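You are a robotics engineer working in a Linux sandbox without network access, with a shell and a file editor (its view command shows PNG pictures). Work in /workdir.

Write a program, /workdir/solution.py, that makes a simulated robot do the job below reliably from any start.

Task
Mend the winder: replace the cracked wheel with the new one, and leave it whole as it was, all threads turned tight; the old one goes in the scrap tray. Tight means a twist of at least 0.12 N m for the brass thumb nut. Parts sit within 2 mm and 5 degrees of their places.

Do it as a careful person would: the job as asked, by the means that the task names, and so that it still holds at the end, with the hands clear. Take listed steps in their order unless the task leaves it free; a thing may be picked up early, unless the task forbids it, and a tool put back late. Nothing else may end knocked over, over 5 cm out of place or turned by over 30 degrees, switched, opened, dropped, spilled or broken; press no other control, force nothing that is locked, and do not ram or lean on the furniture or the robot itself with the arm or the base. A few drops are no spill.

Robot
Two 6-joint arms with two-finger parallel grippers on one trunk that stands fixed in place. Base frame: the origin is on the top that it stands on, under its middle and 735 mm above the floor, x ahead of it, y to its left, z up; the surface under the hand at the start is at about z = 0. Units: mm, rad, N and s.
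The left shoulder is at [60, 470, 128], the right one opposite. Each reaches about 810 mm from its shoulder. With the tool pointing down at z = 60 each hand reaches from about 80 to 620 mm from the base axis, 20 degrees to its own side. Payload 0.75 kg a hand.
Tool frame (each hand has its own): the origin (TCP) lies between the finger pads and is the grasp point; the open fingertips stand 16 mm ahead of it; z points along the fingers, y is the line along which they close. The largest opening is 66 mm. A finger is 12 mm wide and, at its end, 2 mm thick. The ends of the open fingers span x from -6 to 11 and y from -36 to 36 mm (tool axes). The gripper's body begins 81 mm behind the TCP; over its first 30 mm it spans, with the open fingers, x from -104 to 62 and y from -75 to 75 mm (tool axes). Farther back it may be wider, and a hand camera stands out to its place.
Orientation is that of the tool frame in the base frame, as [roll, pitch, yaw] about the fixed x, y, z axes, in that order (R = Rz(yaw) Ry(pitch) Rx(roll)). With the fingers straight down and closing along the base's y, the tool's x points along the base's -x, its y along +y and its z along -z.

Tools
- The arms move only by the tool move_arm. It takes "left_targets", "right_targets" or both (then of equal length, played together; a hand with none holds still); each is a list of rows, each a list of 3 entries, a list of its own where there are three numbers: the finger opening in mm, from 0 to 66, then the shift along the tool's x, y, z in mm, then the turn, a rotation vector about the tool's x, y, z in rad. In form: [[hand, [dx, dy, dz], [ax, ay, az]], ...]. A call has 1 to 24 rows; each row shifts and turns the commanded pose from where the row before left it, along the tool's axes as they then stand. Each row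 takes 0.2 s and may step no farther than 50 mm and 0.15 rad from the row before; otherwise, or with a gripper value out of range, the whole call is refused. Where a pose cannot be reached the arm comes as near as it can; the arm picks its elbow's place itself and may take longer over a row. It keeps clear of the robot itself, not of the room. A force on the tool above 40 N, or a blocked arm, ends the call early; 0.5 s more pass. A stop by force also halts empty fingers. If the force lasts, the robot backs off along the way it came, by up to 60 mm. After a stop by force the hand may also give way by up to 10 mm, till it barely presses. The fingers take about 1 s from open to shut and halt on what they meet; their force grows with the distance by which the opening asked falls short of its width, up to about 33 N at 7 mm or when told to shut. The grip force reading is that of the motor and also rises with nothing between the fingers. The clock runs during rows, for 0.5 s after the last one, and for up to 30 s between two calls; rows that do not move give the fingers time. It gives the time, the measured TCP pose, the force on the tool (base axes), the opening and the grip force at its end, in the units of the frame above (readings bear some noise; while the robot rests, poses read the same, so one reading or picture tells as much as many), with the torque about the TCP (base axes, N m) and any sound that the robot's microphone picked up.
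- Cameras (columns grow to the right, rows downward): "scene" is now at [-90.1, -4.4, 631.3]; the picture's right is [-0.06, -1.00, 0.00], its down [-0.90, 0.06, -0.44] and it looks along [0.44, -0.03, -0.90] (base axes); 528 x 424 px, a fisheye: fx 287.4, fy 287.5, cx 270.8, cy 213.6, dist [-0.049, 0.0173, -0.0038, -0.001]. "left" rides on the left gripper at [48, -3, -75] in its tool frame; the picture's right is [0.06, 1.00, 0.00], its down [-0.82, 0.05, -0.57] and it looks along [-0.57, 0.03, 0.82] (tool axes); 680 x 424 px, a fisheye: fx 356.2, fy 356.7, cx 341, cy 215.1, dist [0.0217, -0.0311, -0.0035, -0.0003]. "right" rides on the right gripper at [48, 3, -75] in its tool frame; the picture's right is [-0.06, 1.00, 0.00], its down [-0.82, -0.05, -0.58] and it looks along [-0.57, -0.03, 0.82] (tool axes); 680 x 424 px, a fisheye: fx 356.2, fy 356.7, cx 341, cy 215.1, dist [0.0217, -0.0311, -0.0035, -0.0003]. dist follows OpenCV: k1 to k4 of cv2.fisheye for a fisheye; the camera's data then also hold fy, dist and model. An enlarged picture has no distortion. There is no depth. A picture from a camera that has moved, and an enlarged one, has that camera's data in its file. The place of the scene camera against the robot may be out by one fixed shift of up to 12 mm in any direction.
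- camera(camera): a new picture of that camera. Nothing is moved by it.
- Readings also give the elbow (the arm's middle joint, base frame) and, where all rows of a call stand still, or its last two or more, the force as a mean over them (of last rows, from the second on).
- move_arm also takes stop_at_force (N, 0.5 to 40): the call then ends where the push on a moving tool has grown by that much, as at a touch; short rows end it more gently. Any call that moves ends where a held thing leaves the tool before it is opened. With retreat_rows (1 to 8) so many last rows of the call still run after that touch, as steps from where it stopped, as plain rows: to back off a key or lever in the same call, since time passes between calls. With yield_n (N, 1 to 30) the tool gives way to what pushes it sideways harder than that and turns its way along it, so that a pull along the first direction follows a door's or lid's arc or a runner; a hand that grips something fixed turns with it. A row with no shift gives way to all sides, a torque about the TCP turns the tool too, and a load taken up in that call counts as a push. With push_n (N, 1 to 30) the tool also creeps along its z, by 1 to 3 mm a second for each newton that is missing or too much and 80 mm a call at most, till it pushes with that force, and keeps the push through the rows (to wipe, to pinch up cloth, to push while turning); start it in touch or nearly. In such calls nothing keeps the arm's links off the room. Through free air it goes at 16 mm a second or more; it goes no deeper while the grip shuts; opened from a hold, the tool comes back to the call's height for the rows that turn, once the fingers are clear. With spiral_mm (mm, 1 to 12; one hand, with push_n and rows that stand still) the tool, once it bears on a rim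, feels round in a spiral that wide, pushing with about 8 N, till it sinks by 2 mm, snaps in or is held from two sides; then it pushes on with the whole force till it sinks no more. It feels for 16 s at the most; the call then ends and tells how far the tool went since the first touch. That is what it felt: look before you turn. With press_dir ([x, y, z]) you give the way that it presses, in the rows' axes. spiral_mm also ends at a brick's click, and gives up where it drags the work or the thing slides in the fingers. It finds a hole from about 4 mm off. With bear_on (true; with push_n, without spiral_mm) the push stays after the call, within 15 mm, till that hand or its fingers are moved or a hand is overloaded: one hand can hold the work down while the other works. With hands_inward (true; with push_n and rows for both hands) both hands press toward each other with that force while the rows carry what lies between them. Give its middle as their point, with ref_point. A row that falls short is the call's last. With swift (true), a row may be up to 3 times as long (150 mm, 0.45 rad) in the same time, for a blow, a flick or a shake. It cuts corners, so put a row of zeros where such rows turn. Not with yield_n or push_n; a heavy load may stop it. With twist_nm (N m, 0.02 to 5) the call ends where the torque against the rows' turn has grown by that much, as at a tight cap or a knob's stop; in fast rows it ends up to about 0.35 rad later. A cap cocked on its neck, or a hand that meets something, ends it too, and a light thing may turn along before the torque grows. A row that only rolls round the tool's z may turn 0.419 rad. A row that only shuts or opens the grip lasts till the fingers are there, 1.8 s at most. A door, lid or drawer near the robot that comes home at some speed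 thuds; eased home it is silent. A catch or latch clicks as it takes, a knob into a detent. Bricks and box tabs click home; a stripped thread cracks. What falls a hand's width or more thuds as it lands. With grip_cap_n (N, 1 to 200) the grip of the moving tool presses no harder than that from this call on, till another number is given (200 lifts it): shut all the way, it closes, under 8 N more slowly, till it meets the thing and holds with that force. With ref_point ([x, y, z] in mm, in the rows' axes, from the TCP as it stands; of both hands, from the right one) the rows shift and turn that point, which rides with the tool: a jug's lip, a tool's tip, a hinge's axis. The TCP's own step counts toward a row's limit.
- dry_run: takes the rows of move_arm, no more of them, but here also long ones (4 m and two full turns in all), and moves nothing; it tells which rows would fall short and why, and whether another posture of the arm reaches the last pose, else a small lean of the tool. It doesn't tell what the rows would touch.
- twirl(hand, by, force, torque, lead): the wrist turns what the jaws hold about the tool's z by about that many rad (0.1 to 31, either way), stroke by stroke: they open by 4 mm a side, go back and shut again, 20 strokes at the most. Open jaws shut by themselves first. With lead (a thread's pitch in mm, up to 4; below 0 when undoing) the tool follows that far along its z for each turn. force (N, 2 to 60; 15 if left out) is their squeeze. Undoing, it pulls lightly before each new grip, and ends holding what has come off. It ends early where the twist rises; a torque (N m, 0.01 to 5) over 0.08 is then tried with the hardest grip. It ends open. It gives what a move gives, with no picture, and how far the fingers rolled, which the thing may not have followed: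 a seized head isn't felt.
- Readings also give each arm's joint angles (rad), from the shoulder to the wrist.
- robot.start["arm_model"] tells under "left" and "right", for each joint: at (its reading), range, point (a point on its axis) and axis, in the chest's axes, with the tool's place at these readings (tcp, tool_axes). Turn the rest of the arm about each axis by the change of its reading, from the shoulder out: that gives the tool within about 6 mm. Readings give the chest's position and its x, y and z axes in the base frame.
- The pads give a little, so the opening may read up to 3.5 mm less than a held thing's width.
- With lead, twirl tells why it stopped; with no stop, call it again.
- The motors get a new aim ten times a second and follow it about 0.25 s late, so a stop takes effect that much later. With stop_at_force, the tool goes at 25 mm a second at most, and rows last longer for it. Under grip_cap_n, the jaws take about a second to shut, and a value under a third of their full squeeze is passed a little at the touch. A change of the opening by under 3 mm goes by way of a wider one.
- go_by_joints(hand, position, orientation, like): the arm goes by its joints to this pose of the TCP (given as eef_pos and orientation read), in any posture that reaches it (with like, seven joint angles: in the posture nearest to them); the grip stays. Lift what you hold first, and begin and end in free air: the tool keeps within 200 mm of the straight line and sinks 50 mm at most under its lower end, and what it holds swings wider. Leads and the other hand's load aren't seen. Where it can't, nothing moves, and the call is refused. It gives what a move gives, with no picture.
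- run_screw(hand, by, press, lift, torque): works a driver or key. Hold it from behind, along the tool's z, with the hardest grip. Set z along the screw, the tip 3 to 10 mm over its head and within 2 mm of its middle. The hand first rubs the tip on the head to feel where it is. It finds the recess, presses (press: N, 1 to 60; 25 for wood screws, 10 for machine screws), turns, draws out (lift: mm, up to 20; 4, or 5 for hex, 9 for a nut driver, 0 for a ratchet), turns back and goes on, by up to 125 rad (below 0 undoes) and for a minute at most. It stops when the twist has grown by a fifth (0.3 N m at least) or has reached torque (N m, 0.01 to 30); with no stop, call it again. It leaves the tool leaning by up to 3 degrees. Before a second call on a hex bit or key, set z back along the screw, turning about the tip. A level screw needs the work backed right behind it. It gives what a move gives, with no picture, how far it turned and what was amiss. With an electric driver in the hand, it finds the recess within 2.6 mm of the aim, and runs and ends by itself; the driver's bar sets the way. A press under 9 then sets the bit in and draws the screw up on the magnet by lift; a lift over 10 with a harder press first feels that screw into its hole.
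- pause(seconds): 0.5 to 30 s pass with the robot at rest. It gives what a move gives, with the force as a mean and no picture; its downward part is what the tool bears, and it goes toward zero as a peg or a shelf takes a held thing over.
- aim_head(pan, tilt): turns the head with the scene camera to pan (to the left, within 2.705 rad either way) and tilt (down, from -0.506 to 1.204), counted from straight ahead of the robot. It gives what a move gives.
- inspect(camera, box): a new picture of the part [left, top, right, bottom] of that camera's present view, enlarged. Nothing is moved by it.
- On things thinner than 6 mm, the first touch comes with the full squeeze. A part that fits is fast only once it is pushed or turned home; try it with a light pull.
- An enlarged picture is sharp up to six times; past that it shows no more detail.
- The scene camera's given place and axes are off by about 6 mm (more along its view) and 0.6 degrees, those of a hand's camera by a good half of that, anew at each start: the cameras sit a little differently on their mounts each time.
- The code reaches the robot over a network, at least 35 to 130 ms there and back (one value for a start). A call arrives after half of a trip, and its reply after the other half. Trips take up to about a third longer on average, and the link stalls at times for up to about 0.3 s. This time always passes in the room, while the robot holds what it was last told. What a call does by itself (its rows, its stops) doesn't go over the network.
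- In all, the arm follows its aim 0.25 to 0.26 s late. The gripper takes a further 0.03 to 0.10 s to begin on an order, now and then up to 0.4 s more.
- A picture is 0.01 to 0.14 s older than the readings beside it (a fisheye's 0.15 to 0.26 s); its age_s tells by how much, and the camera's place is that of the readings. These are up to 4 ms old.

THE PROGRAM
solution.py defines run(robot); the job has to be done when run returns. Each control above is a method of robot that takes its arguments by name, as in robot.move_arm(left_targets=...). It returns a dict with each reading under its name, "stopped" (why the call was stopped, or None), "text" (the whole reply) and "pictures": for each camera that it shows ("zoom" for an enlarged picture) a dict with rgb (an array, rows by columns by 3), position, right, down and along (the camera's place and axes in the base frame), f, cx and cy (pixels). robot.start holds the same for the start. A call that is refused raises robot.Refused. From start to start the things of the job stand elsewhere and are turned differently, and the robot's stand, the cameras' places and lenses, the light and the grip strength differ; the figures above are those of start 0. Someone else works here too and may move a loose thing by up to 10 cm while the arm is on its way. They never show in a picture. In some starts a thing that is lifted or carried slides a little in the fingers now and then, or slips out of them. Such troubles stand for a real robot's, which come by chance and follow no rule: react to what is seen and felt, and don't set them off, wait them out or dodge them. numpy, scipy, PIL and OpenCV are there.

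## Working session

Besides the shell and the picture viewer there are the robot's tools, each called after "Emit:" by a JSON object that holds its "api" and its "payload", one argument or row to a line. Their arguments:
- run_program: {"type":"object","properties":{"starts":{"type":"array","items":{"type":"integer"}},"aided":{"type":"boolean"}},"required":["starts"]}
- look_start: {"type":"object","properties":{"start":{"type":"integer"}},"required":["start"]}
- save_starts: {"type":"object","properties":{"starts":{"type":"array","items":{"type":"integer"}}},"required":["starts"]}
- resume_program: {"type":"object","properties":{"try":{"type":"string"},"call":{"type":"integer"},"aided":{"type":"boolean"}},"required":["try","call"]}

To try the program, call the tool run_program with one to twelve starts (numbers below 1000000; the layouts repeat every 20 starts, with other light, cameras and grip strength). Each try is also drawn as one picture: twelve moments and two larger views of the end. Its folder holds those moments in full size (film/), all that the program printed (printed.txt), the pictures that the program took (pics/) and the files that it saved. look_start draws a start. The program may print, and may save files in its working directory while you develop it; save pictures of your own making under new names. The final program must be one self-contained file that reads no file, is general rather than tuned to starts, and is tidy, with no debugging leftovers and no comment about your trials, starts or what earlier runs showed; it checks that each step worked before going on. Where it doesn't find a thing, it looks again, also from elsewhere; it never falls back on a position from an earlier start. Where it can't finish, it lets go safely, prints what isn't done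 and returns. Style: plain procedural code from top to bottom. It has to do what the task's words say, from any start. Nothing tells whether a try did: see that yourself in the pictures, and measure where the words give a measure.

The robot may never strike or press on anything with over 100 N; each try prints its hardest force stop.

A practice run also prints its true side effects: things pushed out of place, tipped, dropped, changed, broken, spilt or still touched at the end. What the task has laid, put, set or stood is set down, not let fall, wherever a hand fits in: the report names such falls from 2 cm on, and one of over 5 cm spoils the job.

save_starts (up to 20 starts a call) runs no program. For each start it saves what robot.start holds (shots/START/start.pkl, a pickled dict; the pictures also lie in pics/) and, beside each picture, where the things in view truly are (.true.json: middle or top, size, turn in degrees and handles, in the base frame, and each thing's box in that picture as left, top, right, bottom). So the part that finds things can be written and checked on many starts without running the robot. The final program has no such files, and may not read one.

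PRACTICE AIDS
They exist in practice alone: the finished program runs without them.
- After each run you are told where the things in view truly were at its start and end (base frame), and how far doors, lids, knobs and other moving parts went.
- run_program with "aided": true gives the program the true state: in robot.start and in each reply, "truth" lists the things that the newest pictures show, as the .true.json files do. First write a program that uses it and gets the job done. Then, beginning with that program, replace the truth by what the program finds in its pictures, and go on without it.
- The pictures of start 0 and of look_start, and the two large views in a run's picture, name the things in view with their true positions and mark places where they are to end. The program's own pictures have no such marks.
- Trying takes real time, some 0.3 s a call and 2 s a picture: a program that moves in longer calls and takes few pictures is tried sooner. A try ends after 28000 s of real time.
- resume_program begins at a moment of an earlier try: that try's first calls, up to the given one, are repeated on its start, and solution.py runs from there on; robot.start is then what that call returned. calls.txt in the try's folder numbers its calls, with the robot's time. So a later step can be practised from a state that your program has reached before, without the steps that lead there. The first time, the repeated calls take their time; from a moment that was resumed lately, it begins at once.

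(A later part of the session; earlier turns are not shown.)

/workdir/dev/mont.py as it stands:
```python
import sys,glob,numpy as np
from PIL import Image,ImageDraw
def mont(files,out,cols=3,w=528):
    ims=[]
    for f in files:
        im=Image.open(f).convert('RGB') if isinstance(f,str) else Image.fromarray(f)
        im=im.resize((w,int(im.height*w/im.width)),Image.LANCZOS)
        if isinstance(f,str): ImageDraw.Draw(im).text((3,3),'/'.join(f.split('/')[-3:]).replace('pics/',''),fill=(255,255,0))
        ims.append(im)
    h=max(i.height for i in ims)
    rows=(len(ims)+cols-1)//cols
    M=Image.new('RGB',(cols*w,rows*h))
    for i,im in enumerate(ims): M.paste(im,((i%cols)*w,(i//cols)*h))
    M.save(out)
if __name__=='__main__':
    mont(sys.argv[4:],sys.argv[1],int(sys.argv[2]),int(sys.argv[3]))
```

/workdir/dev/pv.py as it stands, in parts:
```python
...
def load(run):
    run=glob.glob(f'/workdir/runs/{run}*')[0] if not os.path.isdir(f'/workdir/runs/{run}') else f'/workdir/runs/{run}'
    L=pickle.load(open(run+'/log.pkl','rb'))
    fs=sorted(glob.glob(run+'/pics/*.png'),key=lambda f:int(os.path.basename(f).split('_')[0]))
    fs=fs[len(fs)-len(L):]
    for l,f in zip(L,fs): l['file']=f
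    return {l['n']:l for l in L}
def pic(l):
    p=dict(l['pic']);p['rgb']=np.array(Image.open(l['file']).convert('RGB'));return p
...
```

```bash
cd /workdir && sed -n 1,330p src/d_job.py
```

```text
# ---------------------------------------------------------------- looking

def park(arm):
    """Bring the empty hand up and to its own side, out of the scene camera's way."""
    point = np.array([230.0, 300.0 * arm["sign"], 220.0])
    tool = tool_pose(arm)
    if norm(tool[:3, 3] - point) > 40:
        if tool[2, 3] < CLEAR_HEIGHT:
            move_to(arm, raised(tool, 25), 8.0)
            move_to(arm, raised(tool, CLEAR_HEIGHT + 25 - tool[2, 3]), 25.0)
        arm["grip"] = 66.0
        move_to(arm, frame(point, pointing_down(easy_yaw(arm, point))))
        send(arm, [arm["aim"]])


def calibrate_mount(arm):
    """Measure the hand camera's place, against another background if need be."""
    for swing in (0.0, 0.8, -1.6):
        roll(arm, swing)
        mount, quality = fit_mount(take_picture(arm["robot"], arm["side"]), arm["mount"], arm["width"])
        log('mount', quality, mount[:3, 3])
        if quality > 0.7:
            arm["mount"] = mount
            return True
    return False


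def survey(job, pan=0.0):
    """Find the winder, the tray and the mat's far end with the scene camera."""
    for arm in job["arms"]:
        park(arm)
    job["robot"].aim_head(pan=pan, tilt=1.1)
    job["scene"] = take_picture(job["robot"], "scene")
    picture = enlarged(job["scene"], apply(inv(job["scene"]["camera"]), BENCH), 150)[0]
    camera = picture["camera"]
    top, score = match(picture, camera, winder_pattern, 125, BENCH + UP * PLATE_TOP, 220, 3.0,
                       np.arange(0, 2 * np.pi, 0.06))
    rim, tray_score = match(picture, camera, tray_pattern, 85, BENCH + UP * TRAY_RIM, 360, 3.0,
                            np.arange(0, np.pi, 0.07))
    rows, columns = np.nonzero(cv2.erode(picture["blue"], np.ones((9, 9))) > 0.6)
    mat = on_level(picture, camera, np.c_[columns, rows], MAT_TOP)
    mat = mat[norm(mat - top[:3, 3], axis=1) < 300]
    if score < 0.15 or tray_score < 0.3 or not len(mat):
        return False
    winder = raised(top, -PLATE_TOP)
    view = fit_outlines(picture, inv(camera) @ winder, winder_outlines(apply(inv(winder), camera[:3, 3])),
                        [5, 5, 0.01, 1e-4, 1e-4, 0.1], np.zeros(3), (8, 4))[0]
    job.update(bench=picture, winder=camera @ view, tray=raised(rim, TRAY_FLOOR - TRAY_RIM),
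               mat_end=np.percentile(mat[:, 0], 99) + 10)
    log('survey', score, tray_score, job["winder"][:2, 3], np.degrees(yaw_of(job["winder"])), rim[:2, 3], job["mat_end"])
    return True


def from_winder(job, points):
    """How far the points lie outside the winder's footprint."""
    x, y, _ = np.moveaxis(apply(inv(job["winder"]), points), -1, 0)
    return outside_box(x, y, BODY_X, BODY_Y)


def on_spindle(job, place):
    return norm(place[:2, 3] - job["winder"][:2, 3]) < 4


def tilt_of(place):
    return np.arccos(np.clip(place[2, 2], -1, 1))


def levelled(place):
    """The place without its turn about the vertical, and without a tilt that is too small to be real."""
    axis = np.cross(UP, place[:3, 2])
    return frame(place[:3, 3], turn(axis / norm(axis) * tilt_of(place)) if tilt_of(place) > 0.06 else np.eye(3))


def lies_at(job, part, point, within):
    """Whether the last survey shows the part lying flat this near to the point."""
    place = fit_part(job["scene"], job["scene"]["camera"], part, frame(point), within + 2, [4, 4, 0.3, 0.1, 0.1, 1e-3])
    log('lies', part["name"], np.array(job["scene"]["part fit"]), *(() if place is None else (place[:3, 3] - point, np.degrees(place[:2, 2]))))
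    return place is not None and norm(place[:3, 3] - point) < within and tilt_of(place) < 0.15


def search_picture(job, part, picture, camera, source):
    """Search a picture for the part on the winder and round it; the source picture confirms the find."""
    regions = ((PLATE_TOP + 5, lambda places: from_winder(job, places) < 0),
               (MAT_TOP, lambda places: (from_winder(job, places) > 0) & (places[..., 0] < job["mat_end"] + 60)))
    lens = camera @ inv(source["camera"]) @ picture["camera"]
    spots = [match(picture, lens, part_pattern(part), 37, BENCH + UP * (level + 12), 380, 2.0, allowed=allowed)
             for level, allowed in regions]
    for spot, score in sorted(spots, key=lambda each: -each[1]):
        place = fit_part(source, camera, part, raised(spot, -12), 8, [15, 15, 15, 0.15, 0.15, 1e-3])
        log('search', part["name"], score, spot[:3, 3], np.array(source["part fit"]), *(() if place is None else (place[:3, 3], np.degrees(place[:2, 2]))))
        if place is not None and abs(place[2, 3] + 12 - spot[2, 3]) < 25 and tilt_of(place) < 0.7:
            return levelled(place)
    return None


def look_for(job, part):
    """Where the part is: by the scene camera, then with the head turned, then by the hand cameras."""
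    for level in (part["seat"], part["seat"] + 6):
        if lies_at(job, part, apply(job["winder"], UP * level), 3):
            return frame(apply(job["winder"], UP * level))
    for pan in (0.0, 0.5, -0.5):
        if pan == 0 or survey(job, pan):
            place = search_picture(job, part, job["bench"], job["scene"]["camera"], job["scene"])
            if place is not None:
                return place
    for arm in job["arms"]:
        for ahead, aside in ((80, 20), (-20, 180)):
            if arm["located"] or take_bearings(job, arm):
                point = job["winder"][:3, 3] + [ahead, aside * arm["sign"], 210]
                travel(arm, frame(point, pointing_down(easy_yaw(arm, point))))
                picture = take_picture(job["robot"], arm["side"])
                place = search_picture(job, part, picture, tool_pose(arm) @ arm["mount"], picture)
                if place is not None:
                    park(arm)
                    return place
        park(arm)
    return None


def locate_hand(job, arm, picture, doubt):
    """Correct the hand's pose by the winder in its picture."""
    view = fit_winder(picture, inv(tool_pose(arm) @ arm["mount"]) @ job["winder"], doubt, job["mounted"])
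    if view is not None:
        note_tool_pose(arm, job["winder"] @ inv(view) @ inv(arm["mount"]))
    return view is not None


def take_bearings(job, arm):
    """Look down on the winder to learn how far the arm's readings are off."""
    point = apply(job["winder"], UP * 170)
    for swing in (0.0, 0.7, -0.7):
        travel(arm, frame(point, pointing_down(easy_yaw(arm, point) + swing)))
        send(arm, [arm["aim"]])
        arm["located"] = locate_hand(job, arm, take_picture(job["robot"], arm["side"]), 20.0)
        if arm["located"]:
            break
    return arm["located"]


def glance(job, arm):
    """A picture by the hand camera; over the winder it also corrects the hand's pose."""
    picture = take_picture(job["robot"], arm["side"])
    if from_winder(job, tool_pose(arm)[:3, 3]) < 0:
        locate_hand(job, arm, picture, 6.0)
    return picture


def see_part(job, arm, part, guess, reach):
    """Where the hand camera shows the part near the guess, or None."""
    picture = glance(job, arm)
    place = fit_part(picture, tool_pose(arm) @ arm["mount"], part, guess, reach, [5, 5, 5, 0.1, 0.1, 1e-3])
    log('see', part["name"][:3], np.array(picture["part fit"]), *(() if place is None else (apply(inv(job["winder"]), place[:3, 3]), np.degrees(place[:2, 2]))))
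    return None if place is None else levelled(place)


def see_held(arm, part, picture):
    """Measure how the part sits in the fingers."""
    held = fit_part(picture, arm["mount"], part, arm["held"], 10, [4, 1, 4, 0.02, 0.15, 1e-3])
    log('held', np.array(picture["part fit"]), *(() if held is None else (held[:3, 3], np.degrees(held[:2, 2]))))
    if held is not None:
        arm["held"] = held
    return held is not None and holds(arm, part)


def see_tray(job, arm, picture):
    """Check and correct the tray's place by the hand camera."""
    rim, score = match(picture, tool_pose(arm) @ arm["mount"], tray_pattern, 85,
                       apply(job["tray"], UP * (TRAY_RIM - TRAY_FLOOR)), 120, 2.0, np.arange(0, np.pi, 0.1))
    log('tray', score, rim[:3, 3] - job["tray"][:3, 3])
    return True


# ---------------------------------------------------------------- planning grasps

def grasp_pose(part, place, yaw, lean):
    return place @ frame(UP * PART_HEIGHT / 2, pointing_down(yaw, lean)) @ frame([-part["pad"], 0, -11 - 3 * abs(lean)])


def opening_for(part):
    return 2 * part["radius"] + 14


def crowding(job, part, tool):
    """How badly the open hand, at this pose, is hemmed in by the things round the part."""
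    half = opening_for(part) / 2
    points = [(x, side * (half + y), FINGER_REACH - h) for h in (0, 7, 14, 22, 32, 42, 52, 65, 80) for side in (1, -1)
              for x in (-1.3 - 0.168 * h, 4, 9.6 + 0.237 * h) for y in (0, 2 + 0.309 * h)]
    points = apply(tool, points + [(x, y, -81) for x in (-104, -50, 0, 62) for y in (-75, -25, 25, 75)])
    x, y, z = apply(inv(job["winder"]), points).T
    others = [(0, 0, 26, 70)] if part is NUT else [(0, 0, 4, SPINDLE_TIP), (*NUT_REST[:2], 13, 69)]
    gaps = [(np.hypot(x - px, y - py) - radius)[z < top + 1] for px, py, radius, top in (*POSTS, *others)]
    gaps.append(outside_box(x, y, BODY_X, BODY_Y)[z < BODY_TOP])
    gaps.append(abs(outside_box(*apply(inv(job["tray"]), points).T[:2], TRAY_X, TRAY_Y) + 2)[z < TRAY_RIM + 3] - 2)
    gaps.append(np.hypot(points[:, 0], points[:, 1]) - 45)  # the trunk
    gaps.append((job["mat_end"] + 25 + 0.7 * z - points[:, 0])[z > 50])  # the leaflet that leans behind the mat
    return sum((1 - gap.min(initial=14) / 14) ** 2 for gap in gaps)


def best_yaw(job, arm, part, place, lean):
    """The cost of the best yaw for the hand round the part at this place, and that yaw."""
    easy = easy_yaw(arm, place[:3, 3])
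    options = [(np.inf, easy)]
    for swing in np.linspace(-1.7, 1.7, 35):
        tool = grasp_pose(part, place, easy + swing, lean)
        if overreach(arm, raised(tool, 35)) < 0:
            options.append((crowding(job, part, tool) + 0.05 * abs(swing), easy + swing))
    return min(options)


def plan_transfer(job, part, source, target, leans):
    """The arm, its lean and its yaws at both ends, or None if no arm can do it."""
    best, plan = 3.0, None
    for arm in job["arms"]:
        for lean in leans:
            ends = [best_yaw(job, arm, part, place, lean) for place in (source, target)]
            cost = ends[0][0] + ends[1][0] + abs(lean) + norm(shoulder(arm) - job["winder"][:3, 3]) / 1000
            if cost < best:
                best, plan = cost, (arm, lean, ends[0][1], ends[1][1])
    log('plan', best, plan and (plan[0]['side'], plan[1], np.degrees(plan[2:])))
    return plan


# ---------------------------------------------------------------- handling

def holds(arm, part):
    return arm["grip"] < 2 * part["radius"] and abs(arm["width"] - 2 * part["radius"] + 1.5) < 4


def travel(arm, goal):
    """Go to the goal, clear of the winder on the way."""
    tool = tool_pose(arm)
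    if tool[2, 3] < CLEAR_HEIGHT - 5 and not move_to(arm, raised(tool, CLEAR_HEIGHT - tool[2, 3]), 15.0):
        return False
    over = raised(goal, max(CLEAR_HEIGHT - goal[2, 3], 0))
    return move_to(arm, over, 30.0) and (over[2, 3] - goal[2, 3] < 5 or move_to(arm, goal, 15.0))


def close_in(job, arm, part, place, yaw, lean=0.0):
    """Centre the open fingers on the part and shut them; returns the part's place, or None."""
    for across in (1.0, 0.7):
        place = see_part(job, arm, part, place, 10)
        if place is None:
            return None
        goal = grasp_pose(part, place, yaw, lean)
        if on_spindle(job, place):  # the fingertips stay clear of the wheel under the nut, and reach below a wheel
            goal = raised(goal, max(NUT["seat"] + 3.5 - place[2, 3], 0) if part is NUT else -2)
        settle(arm, goal, across, 1.8)
    if norm(difference(goal, tool_pose(arm))[:3]) > 4:
        return None
    set_grip(arm, 2 * part["radius"] - 10, 1)
    arm["held"] = inv(tool_pose(arm)) @ place @ frame(np.zeros(3), turn(UP * yaw))
    arm["held"][1, 3] = 0
    return place if holds(arm, part) else None


def come_down(job, arm, part, place, yaw, lean):
    """Bring the open hand down to the part, looking at each stage; returns the part's place, or None."""
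    if not (arm["located"] or take_bearings(job, arm)):
        return None
    arm["grip"] = opening_for(part)
    moved = travel(arm, raised(grasp_pose(part, place, yaw, lean), max(70, 110 - place[2, 3])))
    for height, reach in ((45, 30), (18, 12)):
        place = see_part(job, arm, part, place, reach) if moved else None
        if place is None:
            return None
        moved = move_to(arm, raised(grasp_pose(part, place, yaw, lean), height), 5 + height / 4)
    return place if moved else None


def carrying_pose(arm, point, yaw):
    return frame(point, turn(UP * yaw)) @ inv(arm["held"])


def held_point(arm):
    return (tool_pose(arm) @ arm["held"])[:3, 3]


def lift_out(arm):
    """Raise the held part slowly, so that it comes straight off the spindle or out from between other things."""
    start = tool_pose(arm)
    return all(move_to(arm, raised(start, height), 5.0) for height in (7, 16, 32))


def set_down(job, arm, part, point, yaw):
    """Carry the held part to the point and let go of it there."""
    for height in (CLEAR_HEIGHT - 18 - point[2], 35):
        if not (travel if height > 35 else move_to)(arm, raised(carrying_pose(arm, point, yaw), height)):
            return False
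        picture = glance(job, arm)
        see_held(arm, part, picture)
        if part is OLD_WHEEL:
            see_tray(job, arm, picture)
        if not holds(arm, part):
            return False
    goal = carrying_pose(arm, point, yaw)
    move_to(arm, raised(goal, 14), 8.0)
    move_to(arm, raised(goal, -1.5), 4.0)
    if held_point(arm)[2] > point[2] + 1.5:
        move_to(arm, raised(goal, -1.0), 3.0)
    set_grip(arm, opening_for(part) - 4)
    return True


def put_on_spindle(job, arm, part, yaw, levels):
    """Guide the held part down the spindle through these heights; where it catches, lift it and aim anew."""
    def goal(level, aside=(0, 0)):
        return carrying_pose(arm, apply(job["winder"], [*aside, level]), yaw)

    def measured():
        return see_held(arm, part, glance(job, arm))

    if not (travel(arm, goal(CLEAR_HEIGHT - 18)) and measured() and move_to(arm, goal(SPINDLE_TIP + 7), 6.0)):
        return False
    if not measured():
        return False
    settle(arm, goal(SPINDLE_TIP + 6), 0.5, 3.5)
    for level in levels:
        for aside in ((0, 0), (1, 0), (-1, 0), (0, 1), (0, -1), None):
            move_to(arm, raised(tool_pose(arm), level - 2 - held_point(arm)[2]), 2.5)
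            if not measured():
                return False
            log('   part at', apply(inv(job["winder"]), held_point(arm)))
            if held_point(arm)[2] < level + 2:
                break
            if aside is None:
                return False
            settle(arm, goal(held_point(arm)[2] + 4, aside), 0.5, 2.5)
    return True
```

```bash
cd /workdir && sed -n 330,800p src/d_job.py
```

```text
def unscrew(job, arm, place):
    """Undo the nut stroke by stroke; True once it is free and in the fingers."""
    yaw = easy_yaw(arm, place[:3, 3]) - SWING
    place = come_down(job, arm, NUT, place, yaw, 0.0)
    for count in range(1, 14):
        place = None if place is None else close_in(job, arm, NUT, place, yaw)
        if place is None:
            return False
        crack = 0.5 if count == 1 else 0.0
        if crack:
            roll(arm, crack, 0.1)
        roll(arm, 2 * SWING - crack)
        if count * 2 * SWING > (THREAD_START - NUT["seat"]) * 2 * np.pi or place[2, 3] > THREAD_START:
            move_to(arm, raised(tool_pose(arm), 5), 3.0)
            if see_held(arm, NUT, glance(job, arm)) and held_point(arm)[2] > THREAD_START + 2:
                return True
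        set_grip(arm, opening_for(NUT), 1)
        roll(arm, -SWING - wrist_turn(arm))
    return False


def wrist_turn(arm):
    tool = tool_pose(arm)
    return wrapped(yaw_of(tool) - easy_yaw(arm, tool[:3, 3]))


def twist_of(arm):
    return arm["reply"][arm["side"] + "_wrist_torque"][2]


def screw_home(job, arm, place):
    """Turn the gripped nut down stroke by stroke; True once it is seated and tight."""
    yaw = easy_yaw(arm, place[:3, 3]) + SWING
    for _ in range(14):
        low = place[2, 3] < NUT["seat"] + 2.2
        if roll(arm, -2 * SWING, 0.1 if low else 0.4, twist_nm=TWIST_LEAST):
            arm["idle twists"].append(twist_of(arm))
        elif low:
            for _ in range(7):
                send(arm, [arm["aim"]] * 4)
                twist = twist_of(arm) - np.median(arm["idle twists"])
                log('twist', twist)
                if twist > TWIST_WANTED:
                    break
                roll(arm, -0.05)
            set_grip(arm, opening_for(NUT), 1)
            place = see_part(job, arm, NUT, place, 10)
            if place is not None and twist > TWIST_LEAST and place[2, 3] < NUT["seat"] + 1.2:
                return True
        set_grip(arm, opening_for(NUT), 1)
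        roll(arm, SWING - wrist_turn(arm))
        place = None if place is None else close_in(job, arm, NUT, place, yaw)
        if place is None:
            return False
    return False


# ---------------------------------------------------------------- the job

LEANS = (0.0, 0.15, 0.3, 0.45, -0.2)


def fetch(job, part, place, target, leans=LEANS):
    """Pick the part up with an arm that can bring it to the target; returns that arm and its yaw there."""
    plan = plan_transfer(job, part, place, frame(target), leans)
    if plan is None:
        return None, None
    arm, lean, yaw, end_yaw = plan
    place = come_down(job, arm, part, place, yaw, lean)
    place = None if place is None else close_in(job, arm, part, place, yaw, lean)
    if place is None:
        return None, None
    arm["load"] = part, place[:3, 3], yaw
    if part is job["mounted"]:
        job["mounted"] = None
    return (arm, end_yaw) if lift_out(arm) else (None, None)


def take_nut_off(job):
    rest = apply(job["winder"], NUT_REST)
    if lies_at(job, NUT, rest, 7):
        return True
    place = look_for(job, NUT)
    if place is not None and on_spindle(job, place):
        arm = min(job["arms"], key=lambda each: norm(shoulder(each) - place[:3, 3]))
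        if unscrew(job, arm, place) and lift_out(arm):
            set_down(job, arm, NUT, rest, best_yaw(job, arm, NUT, frame(rest), 0.0)[1])
    elif place is not None:
        arm, yaw = fetch(job, NUT, place, rest)
        if arm:
            set_down(job, arm, NUT, rest, yaw)
    return False


def scrap_old_wheel(job):
    if lies_at(job, OLD_WHEEL, job["tray"][:3, 3], 38):
        return True
    place = look_for(job, OLD_WHEEL)
    if place is not None:
        arm, yaw = fetch(job, OLD_WHEEL, place, job["tray"][:3, 3])
        if arm:
            set_down(job, arm, OLD_WHEEL, job["tray"][:3, 3], yaw)
    return False


def fit_new_wheel(job):
    seat = apply(job["winder"], UP * NEW_WHEEL["seat"])
    if lies_at(job, NEW_WHEEL, seat, 2.5):
        job["mounted"] = NEW_WHEEL
        return True
    place = look_for(job, NEW_WHEEL)
    if place is not None:
        arm, yaw = fetch(job, NEW_WHEEL, place, seat)
        if arm and put_on_spindle(job, arm, NEW_WHEEL, yaw, (80.0, 70.0, NEW_WHEEL["seat"])):
            set_grip(arm, opening_for(NEW_WHEEL) - 2)
    return False


def put_nut_on(job):
    place = look_for(job, NUT)
    if place is None:
        return False
    start = apply(job["winder"], UP * THREAD_START)
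    arm, _ = fetch(job, NUT, place, start, (0.0,))
    if arm and put_on_spindle(job, arm, NUT, easy_yaw(arm, start) + SWING, (THREAD_START,)):
        checkpoint(job, 'nut on ' + arm["side"])
        job["nut arm"] = arm
        return screw_home(job, arm, frame(start))
    return False


def run(robot):
    job = {"robot": robot, "arms": [make_arm(robot, side) for side in ("left", "right")], "mounted": OLD_WHEEL}
    for arm in job["arms"]:
        park(arm)
        calibrate_mount(arm)
    survey(job)
    for step in (take_nut_off, scrap_old_wheel, fit_new_wheel, put_nut_on):
        for attempt in range(4):
            log('STEP', step.__name__, attempt)
            if step(job):
                break
            for arm in job["arms"]:
                if arm["grip"] < 30 or 41 < arm["grip"] < 50:
                    log('FORCED OPEN')
                    set_grip(arm, arm["grip"] + 22)
            survey(job)
        else:
            print("Not done:", step.__name__)
            return
    arm = job["nut arm"]
    close_in(job, arm, NUT, frame(apply(job["winder"], UP * NUT["seat"])), yaw_of(tool_pose(arm)))
    log('UNDO TEST')
    for _ in range(10):
        roll(arm, 0.05)
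    set_grip(arm, 40)
    survey(job)
```

```bash
cd /workdir && cat dev/dbg.py dev/mk.sh dev/lg.sh dev/pv.py dev/off.py; cat /tmp/t5.py
```

```text
# ======== development layer
import pickle as _pk, time as _time, traceback as _tb
np.set_printoptions(precision=2,suppress=True,linewidth=200)
_SEEN={};_LOG=[];_TXT=[];_N=[0]
def log(*a):
    _TXT.append(' '.join(('%.2f'%x if isinstance(x,(float,np.floating)) else str(x)) for x in a))
class _Spy:
    def __init__(s,r): s._r=r;s.start=r.start;s.Refused=r.Refused;s.last=r.start
    def __getattr__(s,n):
        f=getattr(s._r,n)
        def g(**k):
            _N[0]+=1
            r=f(**k)
            if 'truth' in r: s.truth={t['name']:t for t in r['truth']}
            if n in('camera','inspect'):
                p=dict(list(r['pictures'].values())[0]);p.pop('rgb')
                _LOG.append(dict(n=_N[0],cam=k['camera'],zoom=n=='inspect',pic=p,read={a:b for a,b in s.last.items() if a not in('pictures','text')},truth=r.get('truth')))
                ch=[]
                for t in r.get('truth') or []:
                    if 'centre' in t and t['name'].split()[0] in('bench','new','brass','cracked','scrap'):
                        v=(*[int(x) for x in t['centre']],int(t['yaw']),t['tilt'])
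                        if _SEEN.get(t['name'])!=v: _SEEN[t['name']]=v;ch.append('%s%s'%(t['name'].split()[0],v))
                log('  #%d'%_N[0],n[:3],k['camera'],*ch)
            elif 'time_s' in r:
                s.last=r
                h=k.get('hand') or ('left' if 'left_targets' in k else 'right')
                o={a:b for a,b in k.items() if not a.endswith('targets')}
                ex={a:b for a,b in r.items() if not (a.startswith(('left_','right_','chest','head','left joints','right joints')) or a in('stopped','text','time_s','truth','pictures'))}
                t=k.get(h+'_targets')
                log('  #%d'%_N[0],r['time_s'],n if n!='move_arm' else '%dr g%.0f %s'%(len(t),t[-1][0],np.sum([x[1] for x in t],0).round(1)),h[0].upper(),o or '',r[h+'_eef_pos'],'F',r[h+'_contact_force'],'Tz',r[h+'_wrist_torque'][2],'w',r[h+'_gripper_width'],r[h+'_grip_force'],r['stopped'] or '',ex or '')
            return r
        return g
_JL=[]
_mj=move_joints
def move_joints(arm,change,*a,**k):
    q=arm['angles'];aim=arm['aim'];w=arm['windup']
    r=_mj(arm,change,*a,**k)
    _JL.append(dict(n=_N[0],side=arm['side'],q0=q,q1=arm['angles'],change=change,aim0=aim,aim1=arm['aim'],w=w,F=arm['reply'][arm['side']+'_contact_force']))
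    return r
_fw=fit_winder
def fit_winder(p,*a):
    v=_fw(p,*a);_SEEN['fit']=p['fit'];return v
_lh=locate_hand
def locate_hand(job,arm,*a):
    before=tool_pose(arm);p=_lh(job,arm,*a);T=inv(job['winder'])@tool_pose(arm)
    log('   loc' if p else '   LOC FAIL',_SEEN['fit'][0],'%.1f/%.0f'%(_SEEN['fit'][1][:3].max(),1e3*_SEEN['fit'][1][3:5].max()),'tcp',T[:3,3].round(1),'tilt',np.degrees(T[:2,2]).round(1),'yaw %.0f'%np.degrees(yaw_of(T)),'jump',difference(tool_pose(arm),before)[:3].round(1))
    return p
def checkpoint(job,tag):
    def strip(d): return {k:v for k,v in d.items() if k not in('robot','scene','bench','reply')}
    j=strip(job);j['arms']=[strip(a) for a in job['arms']]
    _pk.dump(j,open('state%d.pkl'%_N[0],'wb'));log('CHECKPOINT',_N[0],tag)
_run=run
def run(robot):
    try: _run(_Spy(robot))
    except BaseException:
        log(_tb.format_exc());print("CRASH",_tb.format_exc().splitlines()[-1])
    finally:
        _pk.dump((robot.start.get('arm_model'),_JL),open('joints.pkl','wb'));_pk.dump(_LOG,open('log.pkl','wb'));open('log.txt','w').write('\n'.join(_TXT)+'\n')
#!/bin/bash
cd /workdir; cat src/[a-d]_*.py "$@" dev/dbg.py > solution.py; python -m py_compile solution.py && rm -rf __pycache__; date
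#!/bin/bash
# lg.sh RUN FROM_PATTERN COUNT
awk -v p="$2" 'f||$0~p{f=1;print}' /workdir/runs/$1/log.txt | grep -v "\(cam\|ins\) \(left\|right\|scene\)$" | sed 's/  */ /g; s/\[ /[/g; s/ \]/]/g; s/,//g' | cut -c1-${4:-140} | head -$3
import sys,glob,pickle,os,numpy as np,cv2
sys.path.insert(0,'/workdir/dev')
from mont import mont
from PIL import Image
def load(run):
    run=glob.glob(f'/workdir/runs/{run}*')[0] if not os.path.isdir(f'/workdir/runs/{run}') else f'/workdir/runs/{run}'
    L=pickle.load(open(run+'/log.pkl','rb'))
    fs=sorted(glob.glob(run+'/pics/*.png'),key=lambda f:int(os.path.basename(f).split('_')[0]))
    fs=fs[len(fs)-len(L):]
    for l,f in zip(L,fs): l['file']=f
    return {l['n']:l for l in L}
def pic(l):
    p=dict(l['pic']);p['rgb']=np.array(Image.open(l['file']).convert('RGB'));return p
if __name__=='__main__':
    L=load(sys.argv[1]);ims=[]
    for n in sys.argv[4:]:
        im=pic(L[int(n)])['rgb'].copy();cv2.putText(im,n,(4,18),0,.6,(255,255,0),2);ims.append(im)
    mont(ims,'/workdir/pics/a.png',int(sys.argv[2]),int(sys.argv[3]))
import sys,json,pickle,time,os,glob
os.system('cat /workdir/src/[a-d]_*.py > /tmp/core.py')
sys.path[:0]=['/tmp','/workdir/dev']
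import core
from core import *
core.log=lambda *a:None
from pv import load,pic
from mont import mont
np.set_printoptions(precision=2,suppress=True,linewidth=200)
def overlay(p,view,outlines,reach=None,box=None,k=2):
    im=cv2.resize(p['rgb'],None,fx=k,fy=k,interpolation=cv2.INTER_CUBIC)
    f=lambda u:tuple(int(round(v)) for v in (u+.5)*k-.5)
    U=[]
    for o in outlines:
        for u in to_pixels(p,apply(view,o[0])): cv2.circle(im,f(u),1,(0,255,0),-1);U.append(u)
        if reach:
            e,n,ok=find_edges(p,view,o,reach)
            for u in e[ok]: cv2.circle(im,f(u),1,(255,0,255),-1)
    if box:
        c=(np.mean(U,0)*k).astype(int);im=cv2.getRectSubPix(im,(2*box*k,2*box*k),tuple(map(float,c)))
    return im
def readpose(l):
    r=l['read'];s=l['cam']
    return frame(r[s+'_eef_pos'],Rotation.from_euler('xyz',r[s+'_orientation']).as_matrix())
def truthW(l,L):
    T={}
    for k in L:
        if k<=l['n']: T.update({t['name']:t for t in L[k]['truth'] or []})
    w=T['bench winder'];R=turn(UP*np.radians(w['yaw']))
    return frame(np.array([*w['centre'][:2],0])-R@[5,8,0],R),T
def camW(l,L):
    """prepared picture and camera pose in the winder's frame"""
    p=prepared(pic(l));W,T=truthW(l,L)
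    v=fit_winder(p,inv(p['camera'])@W,20)
    if v is not None: v=fit_winder(p,v,6)
    return p,(None if v is None else inv(v)),W,T
class Replay:
    def __init__(s,l): s.l=l
    def inspect(s,**k): return {'pictures':{'zoom':pic(s.l)}}
sys=__import__('sys');sys.path.insert(0,'/workdir/dev')
from off import *
if not os.path.exists('/tmp/nutset.pkl'):
    D=[]
    for run in('013_start5','013_start14','013_start0','013_start10','013_start16','013_start19'):
        L=load(run);Z=[n for n in L if L[n]['zoom'] and L[n]['cam']!='scene']
        for i in(0,3,7,8,9,10,12,14,15,16,18):
            if i>=len(Z):continue
            n=Z[i];p,cam,W,T=camW(L[n-1],L)
            if cam is not None: D.append((run,i,L[n-1],L[n],cam,apply(inv(W),T['brass thumb nut']['centre'])-UP*7))
    pickle.dump(D,open('/tmp/nutset.pkl','wb'))
D=pickle.load(open('/tmp/nutset.pkl','rb'))
core.KK=float(sys.argv[1])
R={}
for run,i,l,z,cam,pt in D:
    p=dict(prepared(pic(l)),robot=Replay(z),source=l['cam'])
    P=fit_part(p,cam,NUT,frame(pt),8,[3,3,3,.05,.05,1e-3])
    R.setdefault(i,[]).append('%.2f '%p['part fit'][1]+('None' if P is None else '%5.1f%5.1f%5.1f|%4.1f %4.1f'%(*(P[:3,3]-pt*[i in(10,12,14,15,16),i in(10,12,14,15,16),1]),*np.degrees(P[:2,2]))))
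for i in sorted(R): print('%2d'%i,' || '.join(R[i]))
```

```bash
cd /workdir && ls runs/014_start16 runs/014_start16/pics | head -60; ls shots shots/0
```

```text
runs/014_start16:
calls.txt
film
film.png
joints.pkl
log.pkl
log.txt
pics
printed.txt
solution.py

runs/014_start16/pics:
000_left.json
000_left.png
000_right.json
000_right.png
000_scene.json
000_scene.png
004_left.json
004_left.png
009_right.json
009_right.png
011_scene.json
011_scene.png
012_zoom.json
012_zoom.png
013_zoom.json
013_zoom.png
014_zoom.json
014_zoom.png
015_zoom.json
015_zoom.png
016_zoom.json
016_zoom.png
018_scene.json
018_scene.png
019_zoom.json
019_zoom.png
020_zoom.json
020_zoom.png
021_zoom.json
021_zoom.png
023_scene.json
023_scene.png
024_zoom.json
024_zoom.png
025_zoom.json
025_zoom.png
026_zoom.json
026_zoom.png
030_left.json
030_left.png
032_left.json
032_left.png
033_zoom.json
033_zoom.png
040_left.json
040_left.png
041_zoom.json
041_zoom.png
shots:
0
1
10
11
12
13
14
15
16
17
18
19
2
3
4
5
6
7
8
9

shots/0:
pics
start.pkl
```

```bash
cd /workdir && grep -n "lies\|search\|STEP\|survey" runs/014_start16/log.txt | cut -c1-150 | head -40; echo; grep -n "lies\|search\|STEP\|survey" runs/014_start2/log.txt | cut -c1-150 | head -30
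```

```text
14:survey 0.25 0.86 [358.75  75.79] -93.04 [ 297. -138.] 446.87
15:STEP take_nut_off 0
16:lies brass thumb nut [0. 0.]
18:lies brass thumb nut [0.68 0.  ]
20:lies brass thumb nut [0.42 0.15]
22:search brass thumb nut 0.75 [362.  80.  72.] [0.69 0.  ]
24:search brass thumb nut 0.22 [424.  88.  18.] [0.29 0.35]
28:survey 0.23 0.85 [356.94  77.62] -96.22 [ 300. -138.] 441.42
30:search brass thumb nut 0.69 [362.  78.  72.] [0.66 0.  ]
32:search brass thumb nut 0.18 [422.  84.  18.] [0.51 0.02]
36:survey 0.22 0.84 [354.91  80.22] -96.09 [ 297. -135.] 445.54
38:search brass thumb nut 0.71 [360.  82.  72.] [0.61 0.04]
40:search brass thumb nut 0.19 [420.  94.  18.] [0.47 0.  ]
48:search brass thumb nut 0.65 [354.  74.  72.] [0.64 0.95] [355.37  77.94  73.54] [0.21 0.32]
221:survey 0.22 0.86 [358.95  75.54] -92.95 [ 297. -138.] 447.20
222:STEP take_nut_off 1
223:lies brass thumb nut [0.06 0.  ]
224:lies brass thumb nut [0. 0.]
225:lies brass thumb nut [0. 0.]
227:search brass thumb nut 0.30 [316. 130.  72.] [0.32 0.  ]
229:search brass thumb nut 0.21 [348. 158.  18.] [0.39 0.  ]
233:survey 0.22 0.85 [358.37  75.95] -95.27 [ 300. -138.] 441.46
235:search brass thumb nut 0.31 [316. 128.  72.] [0.33 0.13]
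237:search brass thumb nut 0.11 [350. 158.  18.] [0.33 0.16]
241:survey 0.22 0.84 [339.81  97.1 ] -113.82 [ 297. -135.] 445.77
243:search brass thumb nut 0.36 [306. 134.  72.] [0.34 0.24]
244:search brass thumb nut 0.00 [348. 334.  18.] [0. 0.]
247:search brass thumb nut 0.12 [368. 106.  72.] [0.12 0.  ]
248:search brass thumb nut 0.00 [466. 106.  18.] [0. 0.]
252:search brass thumb nut 0.35 [352. 120.  72.] [0.38 0.38]
254:search brass thumb nut 0.08 [394.  62.  18.] [0.31 0.26]
264:search brass thumb nut 0.23 [370. 230.  18.] [0.24 0.27]
266:search brass thumb nut 0.17 [362. 172.  72.] [0.18 0.31]
270:search brass thumb nut 0.70 [368. 166.  72.] [0.73 0.44]
272:search brass thumb nut 0.69 [388. 242.  18.] [0.69 0.31]
278:survey 0.23 0.86 [355.74  78.17] -96.20 [ 297. -138.] 447.22
279:STEP take_nut_off 2
280:lies brass thumb nut [0.06 0.  ]
281:lies brass thumb nut [0. 0.]
282:lies brass thumb nut [0. 0.]

14:survey 0.51 0.88 [204.37   9.27] -117.78 [ 231. -183.] 393.84
15:STEP take_nut_off 0
16:lies brass thumb nut [0. 0.]
18:lies brass thumb nut [0.7  0.07]
20:lies brass thumb nut [0.7 0.4]
22:search brass thumb nut 0.67 [204.   8.  72.] [0.69 0.07]
23:search brass thumb nut 0.00 [ 234. -116.   18.] [0. 0.]
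27:survey 0.51 0.87 [199.06   7.65] -117.76 [ 225. -183.] 381.65
29:search brass thumb nut 0.77 [202.   6.  72.] [0.76 0.08]
31:search brass thumb nut 0.00 [260. -12.  18.] [0.19 0.14]
35:survey 0.50 0.86 [210.53   8.85] -117.67 [ 234. -183.] 399.58
37:search brass thumb nut 0.74 [212.   8.  72.] [0.72 0.09]
38:search brass thumb nut 0.00 [ 248. -302.   18.] [0. 0.]
46:search brass thumb nut 0.78 [208.   4.  72.] [0.78 0.97] [210.45   7.51  72.66] [0.39 0.27]
224:survey 0.51 0.86 [204.38   9.34] -117.79 [ 231. -183.] 393.78
225:STEP take_nut_off 1
227:lies brass thumb nut [0.39 0.35]
228:lies brass thumb nut [0. 0.]
229:lies brass thumb nut [0. 0.]
231:search brass thumb nut 0.54 [204.  70.  72.] [0.39 0.37]
233:search brass thumb nut 0.40 [236.  84.  18.] [0.5  0.02]
237:survey 0.51 0.87 [198.97   7.81] -117.72 [ 225. -183.] 381.18
239:search brass thumb nut 0.43 [200.  68.  72.] [0.44 0.31]
241:search brass thumb nut 0.32 [234.  80.  18.] [0.56 0.05]
245:survey 0.45 0.86 [210.53   9.07] -117.71 [ 234. -183.] 399.53
247:search brass thumb nut 0.48 [244.  82.  18.] [0.49 0.01]
249:search brass thumb nut 0.46 [210.  70.  72.] [0.38 0.01]
253:search brass thumb nut 0.21 [234.  36.  72.] [0.23 0.21]
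254:search brass thumb nut 0.00 [ 210. -230.   18.] [0. 0.]
258:search brass thumb nut 0.66 [214.  80.  72.] [0.69 0.99] [215.92  73.15  54.64] [ 0.03 -0.81]
```

```bash
cd /workdir && python dev/pv.py 014_start16 3 420 165 166 180 181 215 216
```

```text
(no output)
```

View /workdir/pics/a.png

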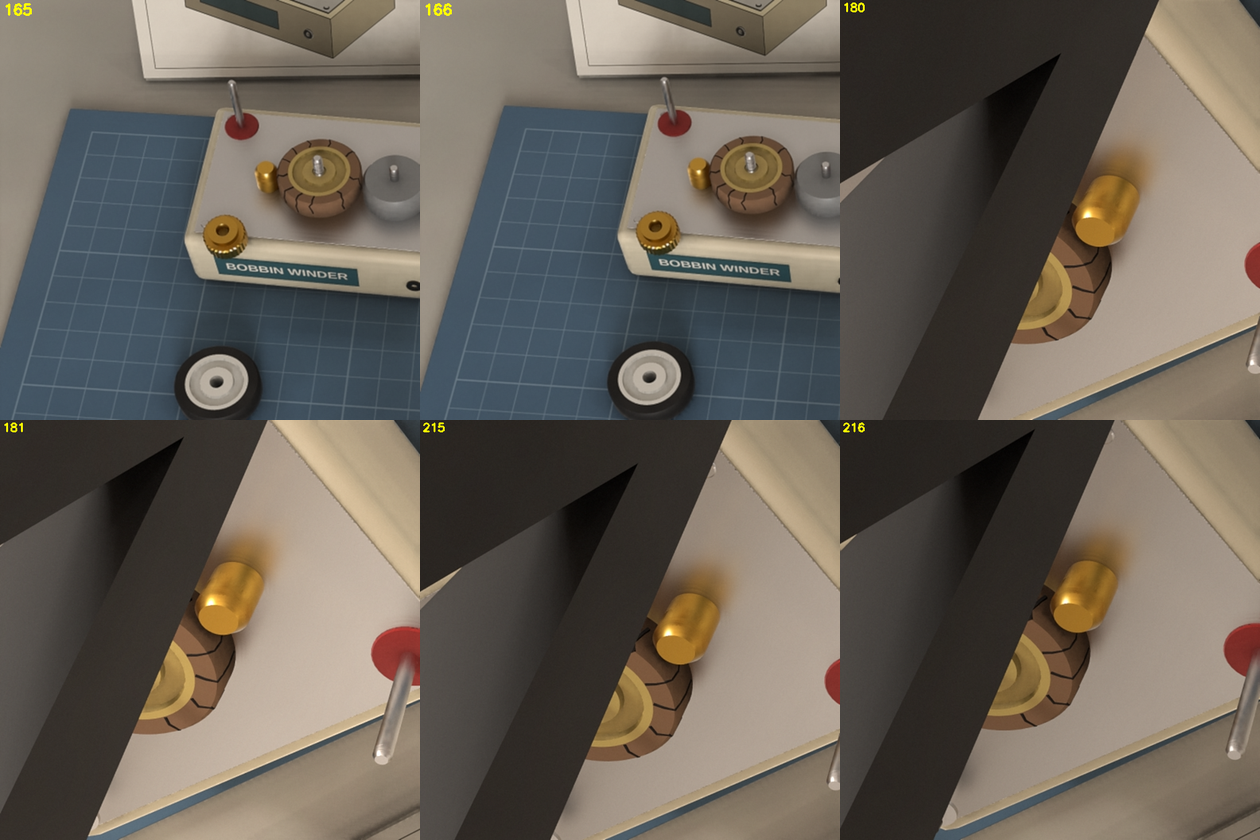

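```bash
cd /workdir && cat runs/014_start16/printed.txt; sed -n 249,275p runs/014_start16/log.txt | cut -c1-110; python - <<'E'
import sys
sys.path.insert(0,'dev')
from pv import *
L=load('014_start16')
for n in (12,165,199,200):
    if n in L: print(n,pic(L[n])['rgb'].shape,L[n]['pic']['f'])
E
```

```text
Not done: take_nut_off
  #178 187.90 11r g66 [184.2  54.3  -8.5] L  [326.5, 266.3, 211.3] F [4.6, -3.8, 1.0] Tz 0.04 w 66.10 0.00  
  #179 cam left
  #180 ins left
search brass thumb nut 0.35 [352. 120.  72.] [0.38 0.38]
  #181 ins left
search brass thumb nut 0.08 [394.  62.  18.] [0.31 0.26]
  #182 190.10 5r g66 [ 82.5 -44.   -8.2] L  [235.8, 289.6, 219.5] F [3.9, -2.9, 1.5] Tz 0.03 w 66.10 0.10  
  #183 190.90 1r g66 [0. 0. 0.] L  [235.6, 289.8, 219.3] F [3.8, -1.8, 0.7] Tz 0.02 w 66.10 0.00  
  #184 195.10 18r g66 [-300.   135.4   57.4] R  [299.6, 18.2, 162.3] F [-5.4, -11.3, -3.9] Tz -0.07 w 66.10 0.
  #185 196.00 1r g66 [0. 0. 0.] R  [299.6, 18.3, 162.4] F [-4.6, -10.2, -4.2] Tz -0.02 w 66.10 0.00  
  #186 cam right
   loc 209 0.6/5 tcp [ 60.7 -51.9 165.5] tilt [ 1.2 -2.7] yaw -19 jump [-31.8  44.2   3.1]
  #187 198.40 8r g66 [  40.3 -111.9  -51. ] R  [382.5, -57.5, 204.0] F [-0.7, -0.1, -2.5] Tz -0.08 w 66.10 0.1
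  #188 cam right
  #189 ins right
search brass thumb nut 0.23 [370. 230.  18.] [0.24 0.27]
  #190 ins right
search brass thumb nut 0.17 [362. 172.  72.] [0.18 0.31]
  #191 200.60 5r g66 [79.1  3.7 -1.9] R  [350.7, -129.9, 210.6] F [5.4, 6.2, 1.5] Tz -0.07 w 66.10 0.10  
  #192 cam right
  #193 ins right
search brass thumb nut 0.70 [368. 166.  72.] [0.73 0.44]
  #194 ins right
search brass thumb nut 0.69 [388. 242.  18.] [0.69 0.31]
  #195 203.80 10r g66 [235.5 -30.2  -3.2] R  [258.3, -350.4, 221.6] F [2.9, 3.3, 1.3] Tz -0.08 w 66.10 0.00  
  #196 204.60 1r g66 [0. 0. 0.] R  [258.0, -350.7, 221.4] F [3.1, 2.2, 1.8] Tz -0.04 w 66.10 0.00  
  #197 206.00 aim_head R {'pan': 0.0, 'tilt': 1.1} [257.3, -351.2, 220.5] F [2.0, 2.5, 1.8] Tz 0.01 w 66.10 0.
12 (528, 528, 3) 1428.2
165 (528, 528, 3) 1431.8
199 (528, 528, 3) 386.3
200 (528, 528, 3) 1433.6
```

```bash
cd /workdir && python dev/pv.py 014_start16 2 640 192 193 33 41 2>&1 | tail -1; grep -n "ins left" runs/014_start16/log.txt | head -5
```

```text
KeyError: 33
47:  #31 ins left
55:  #37 ins left
60:  #40 ins left
65:  #43 ins left
77:  #53 ins left
```

View /workdir/pics/a.png

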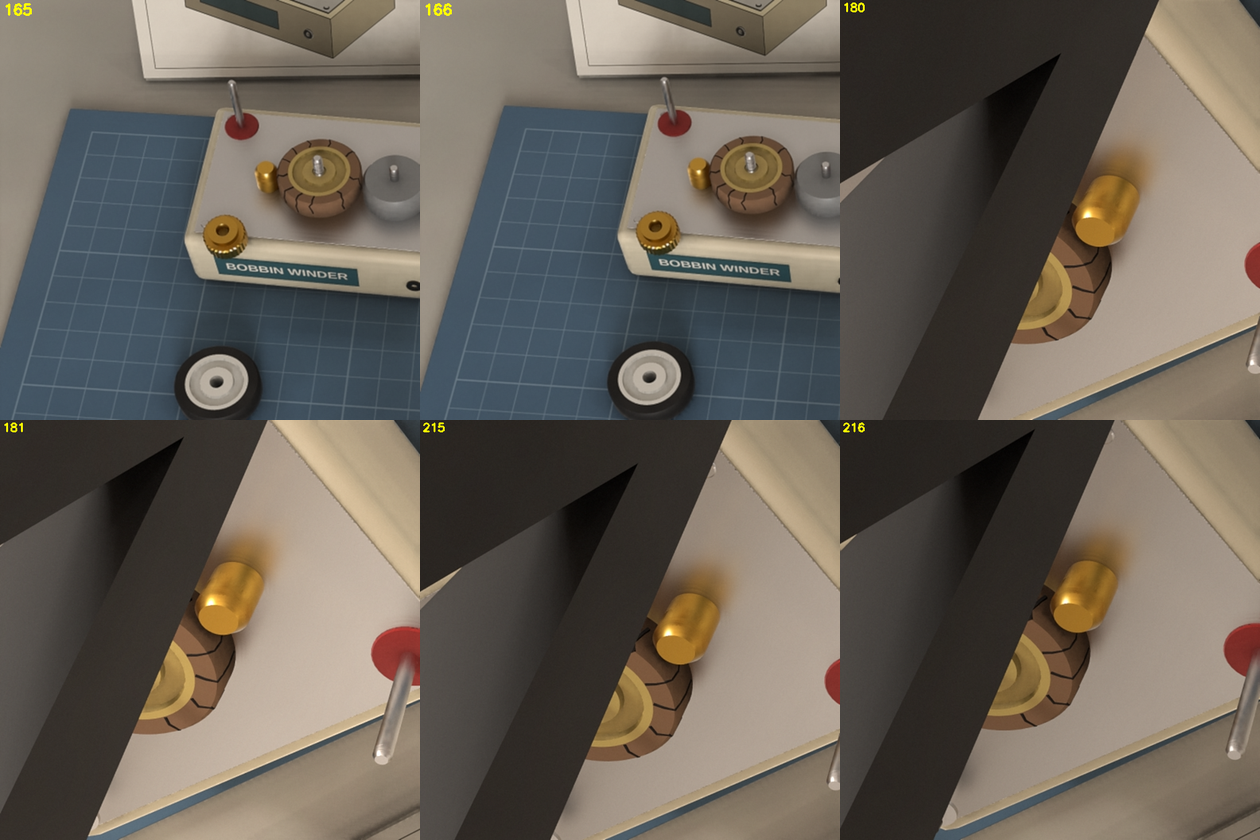

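```bash
cd /workdir && python dev/pv.py 014_start16 3 420 193 37 43 2>&1 | tail -1
```

```text
(no output)
```

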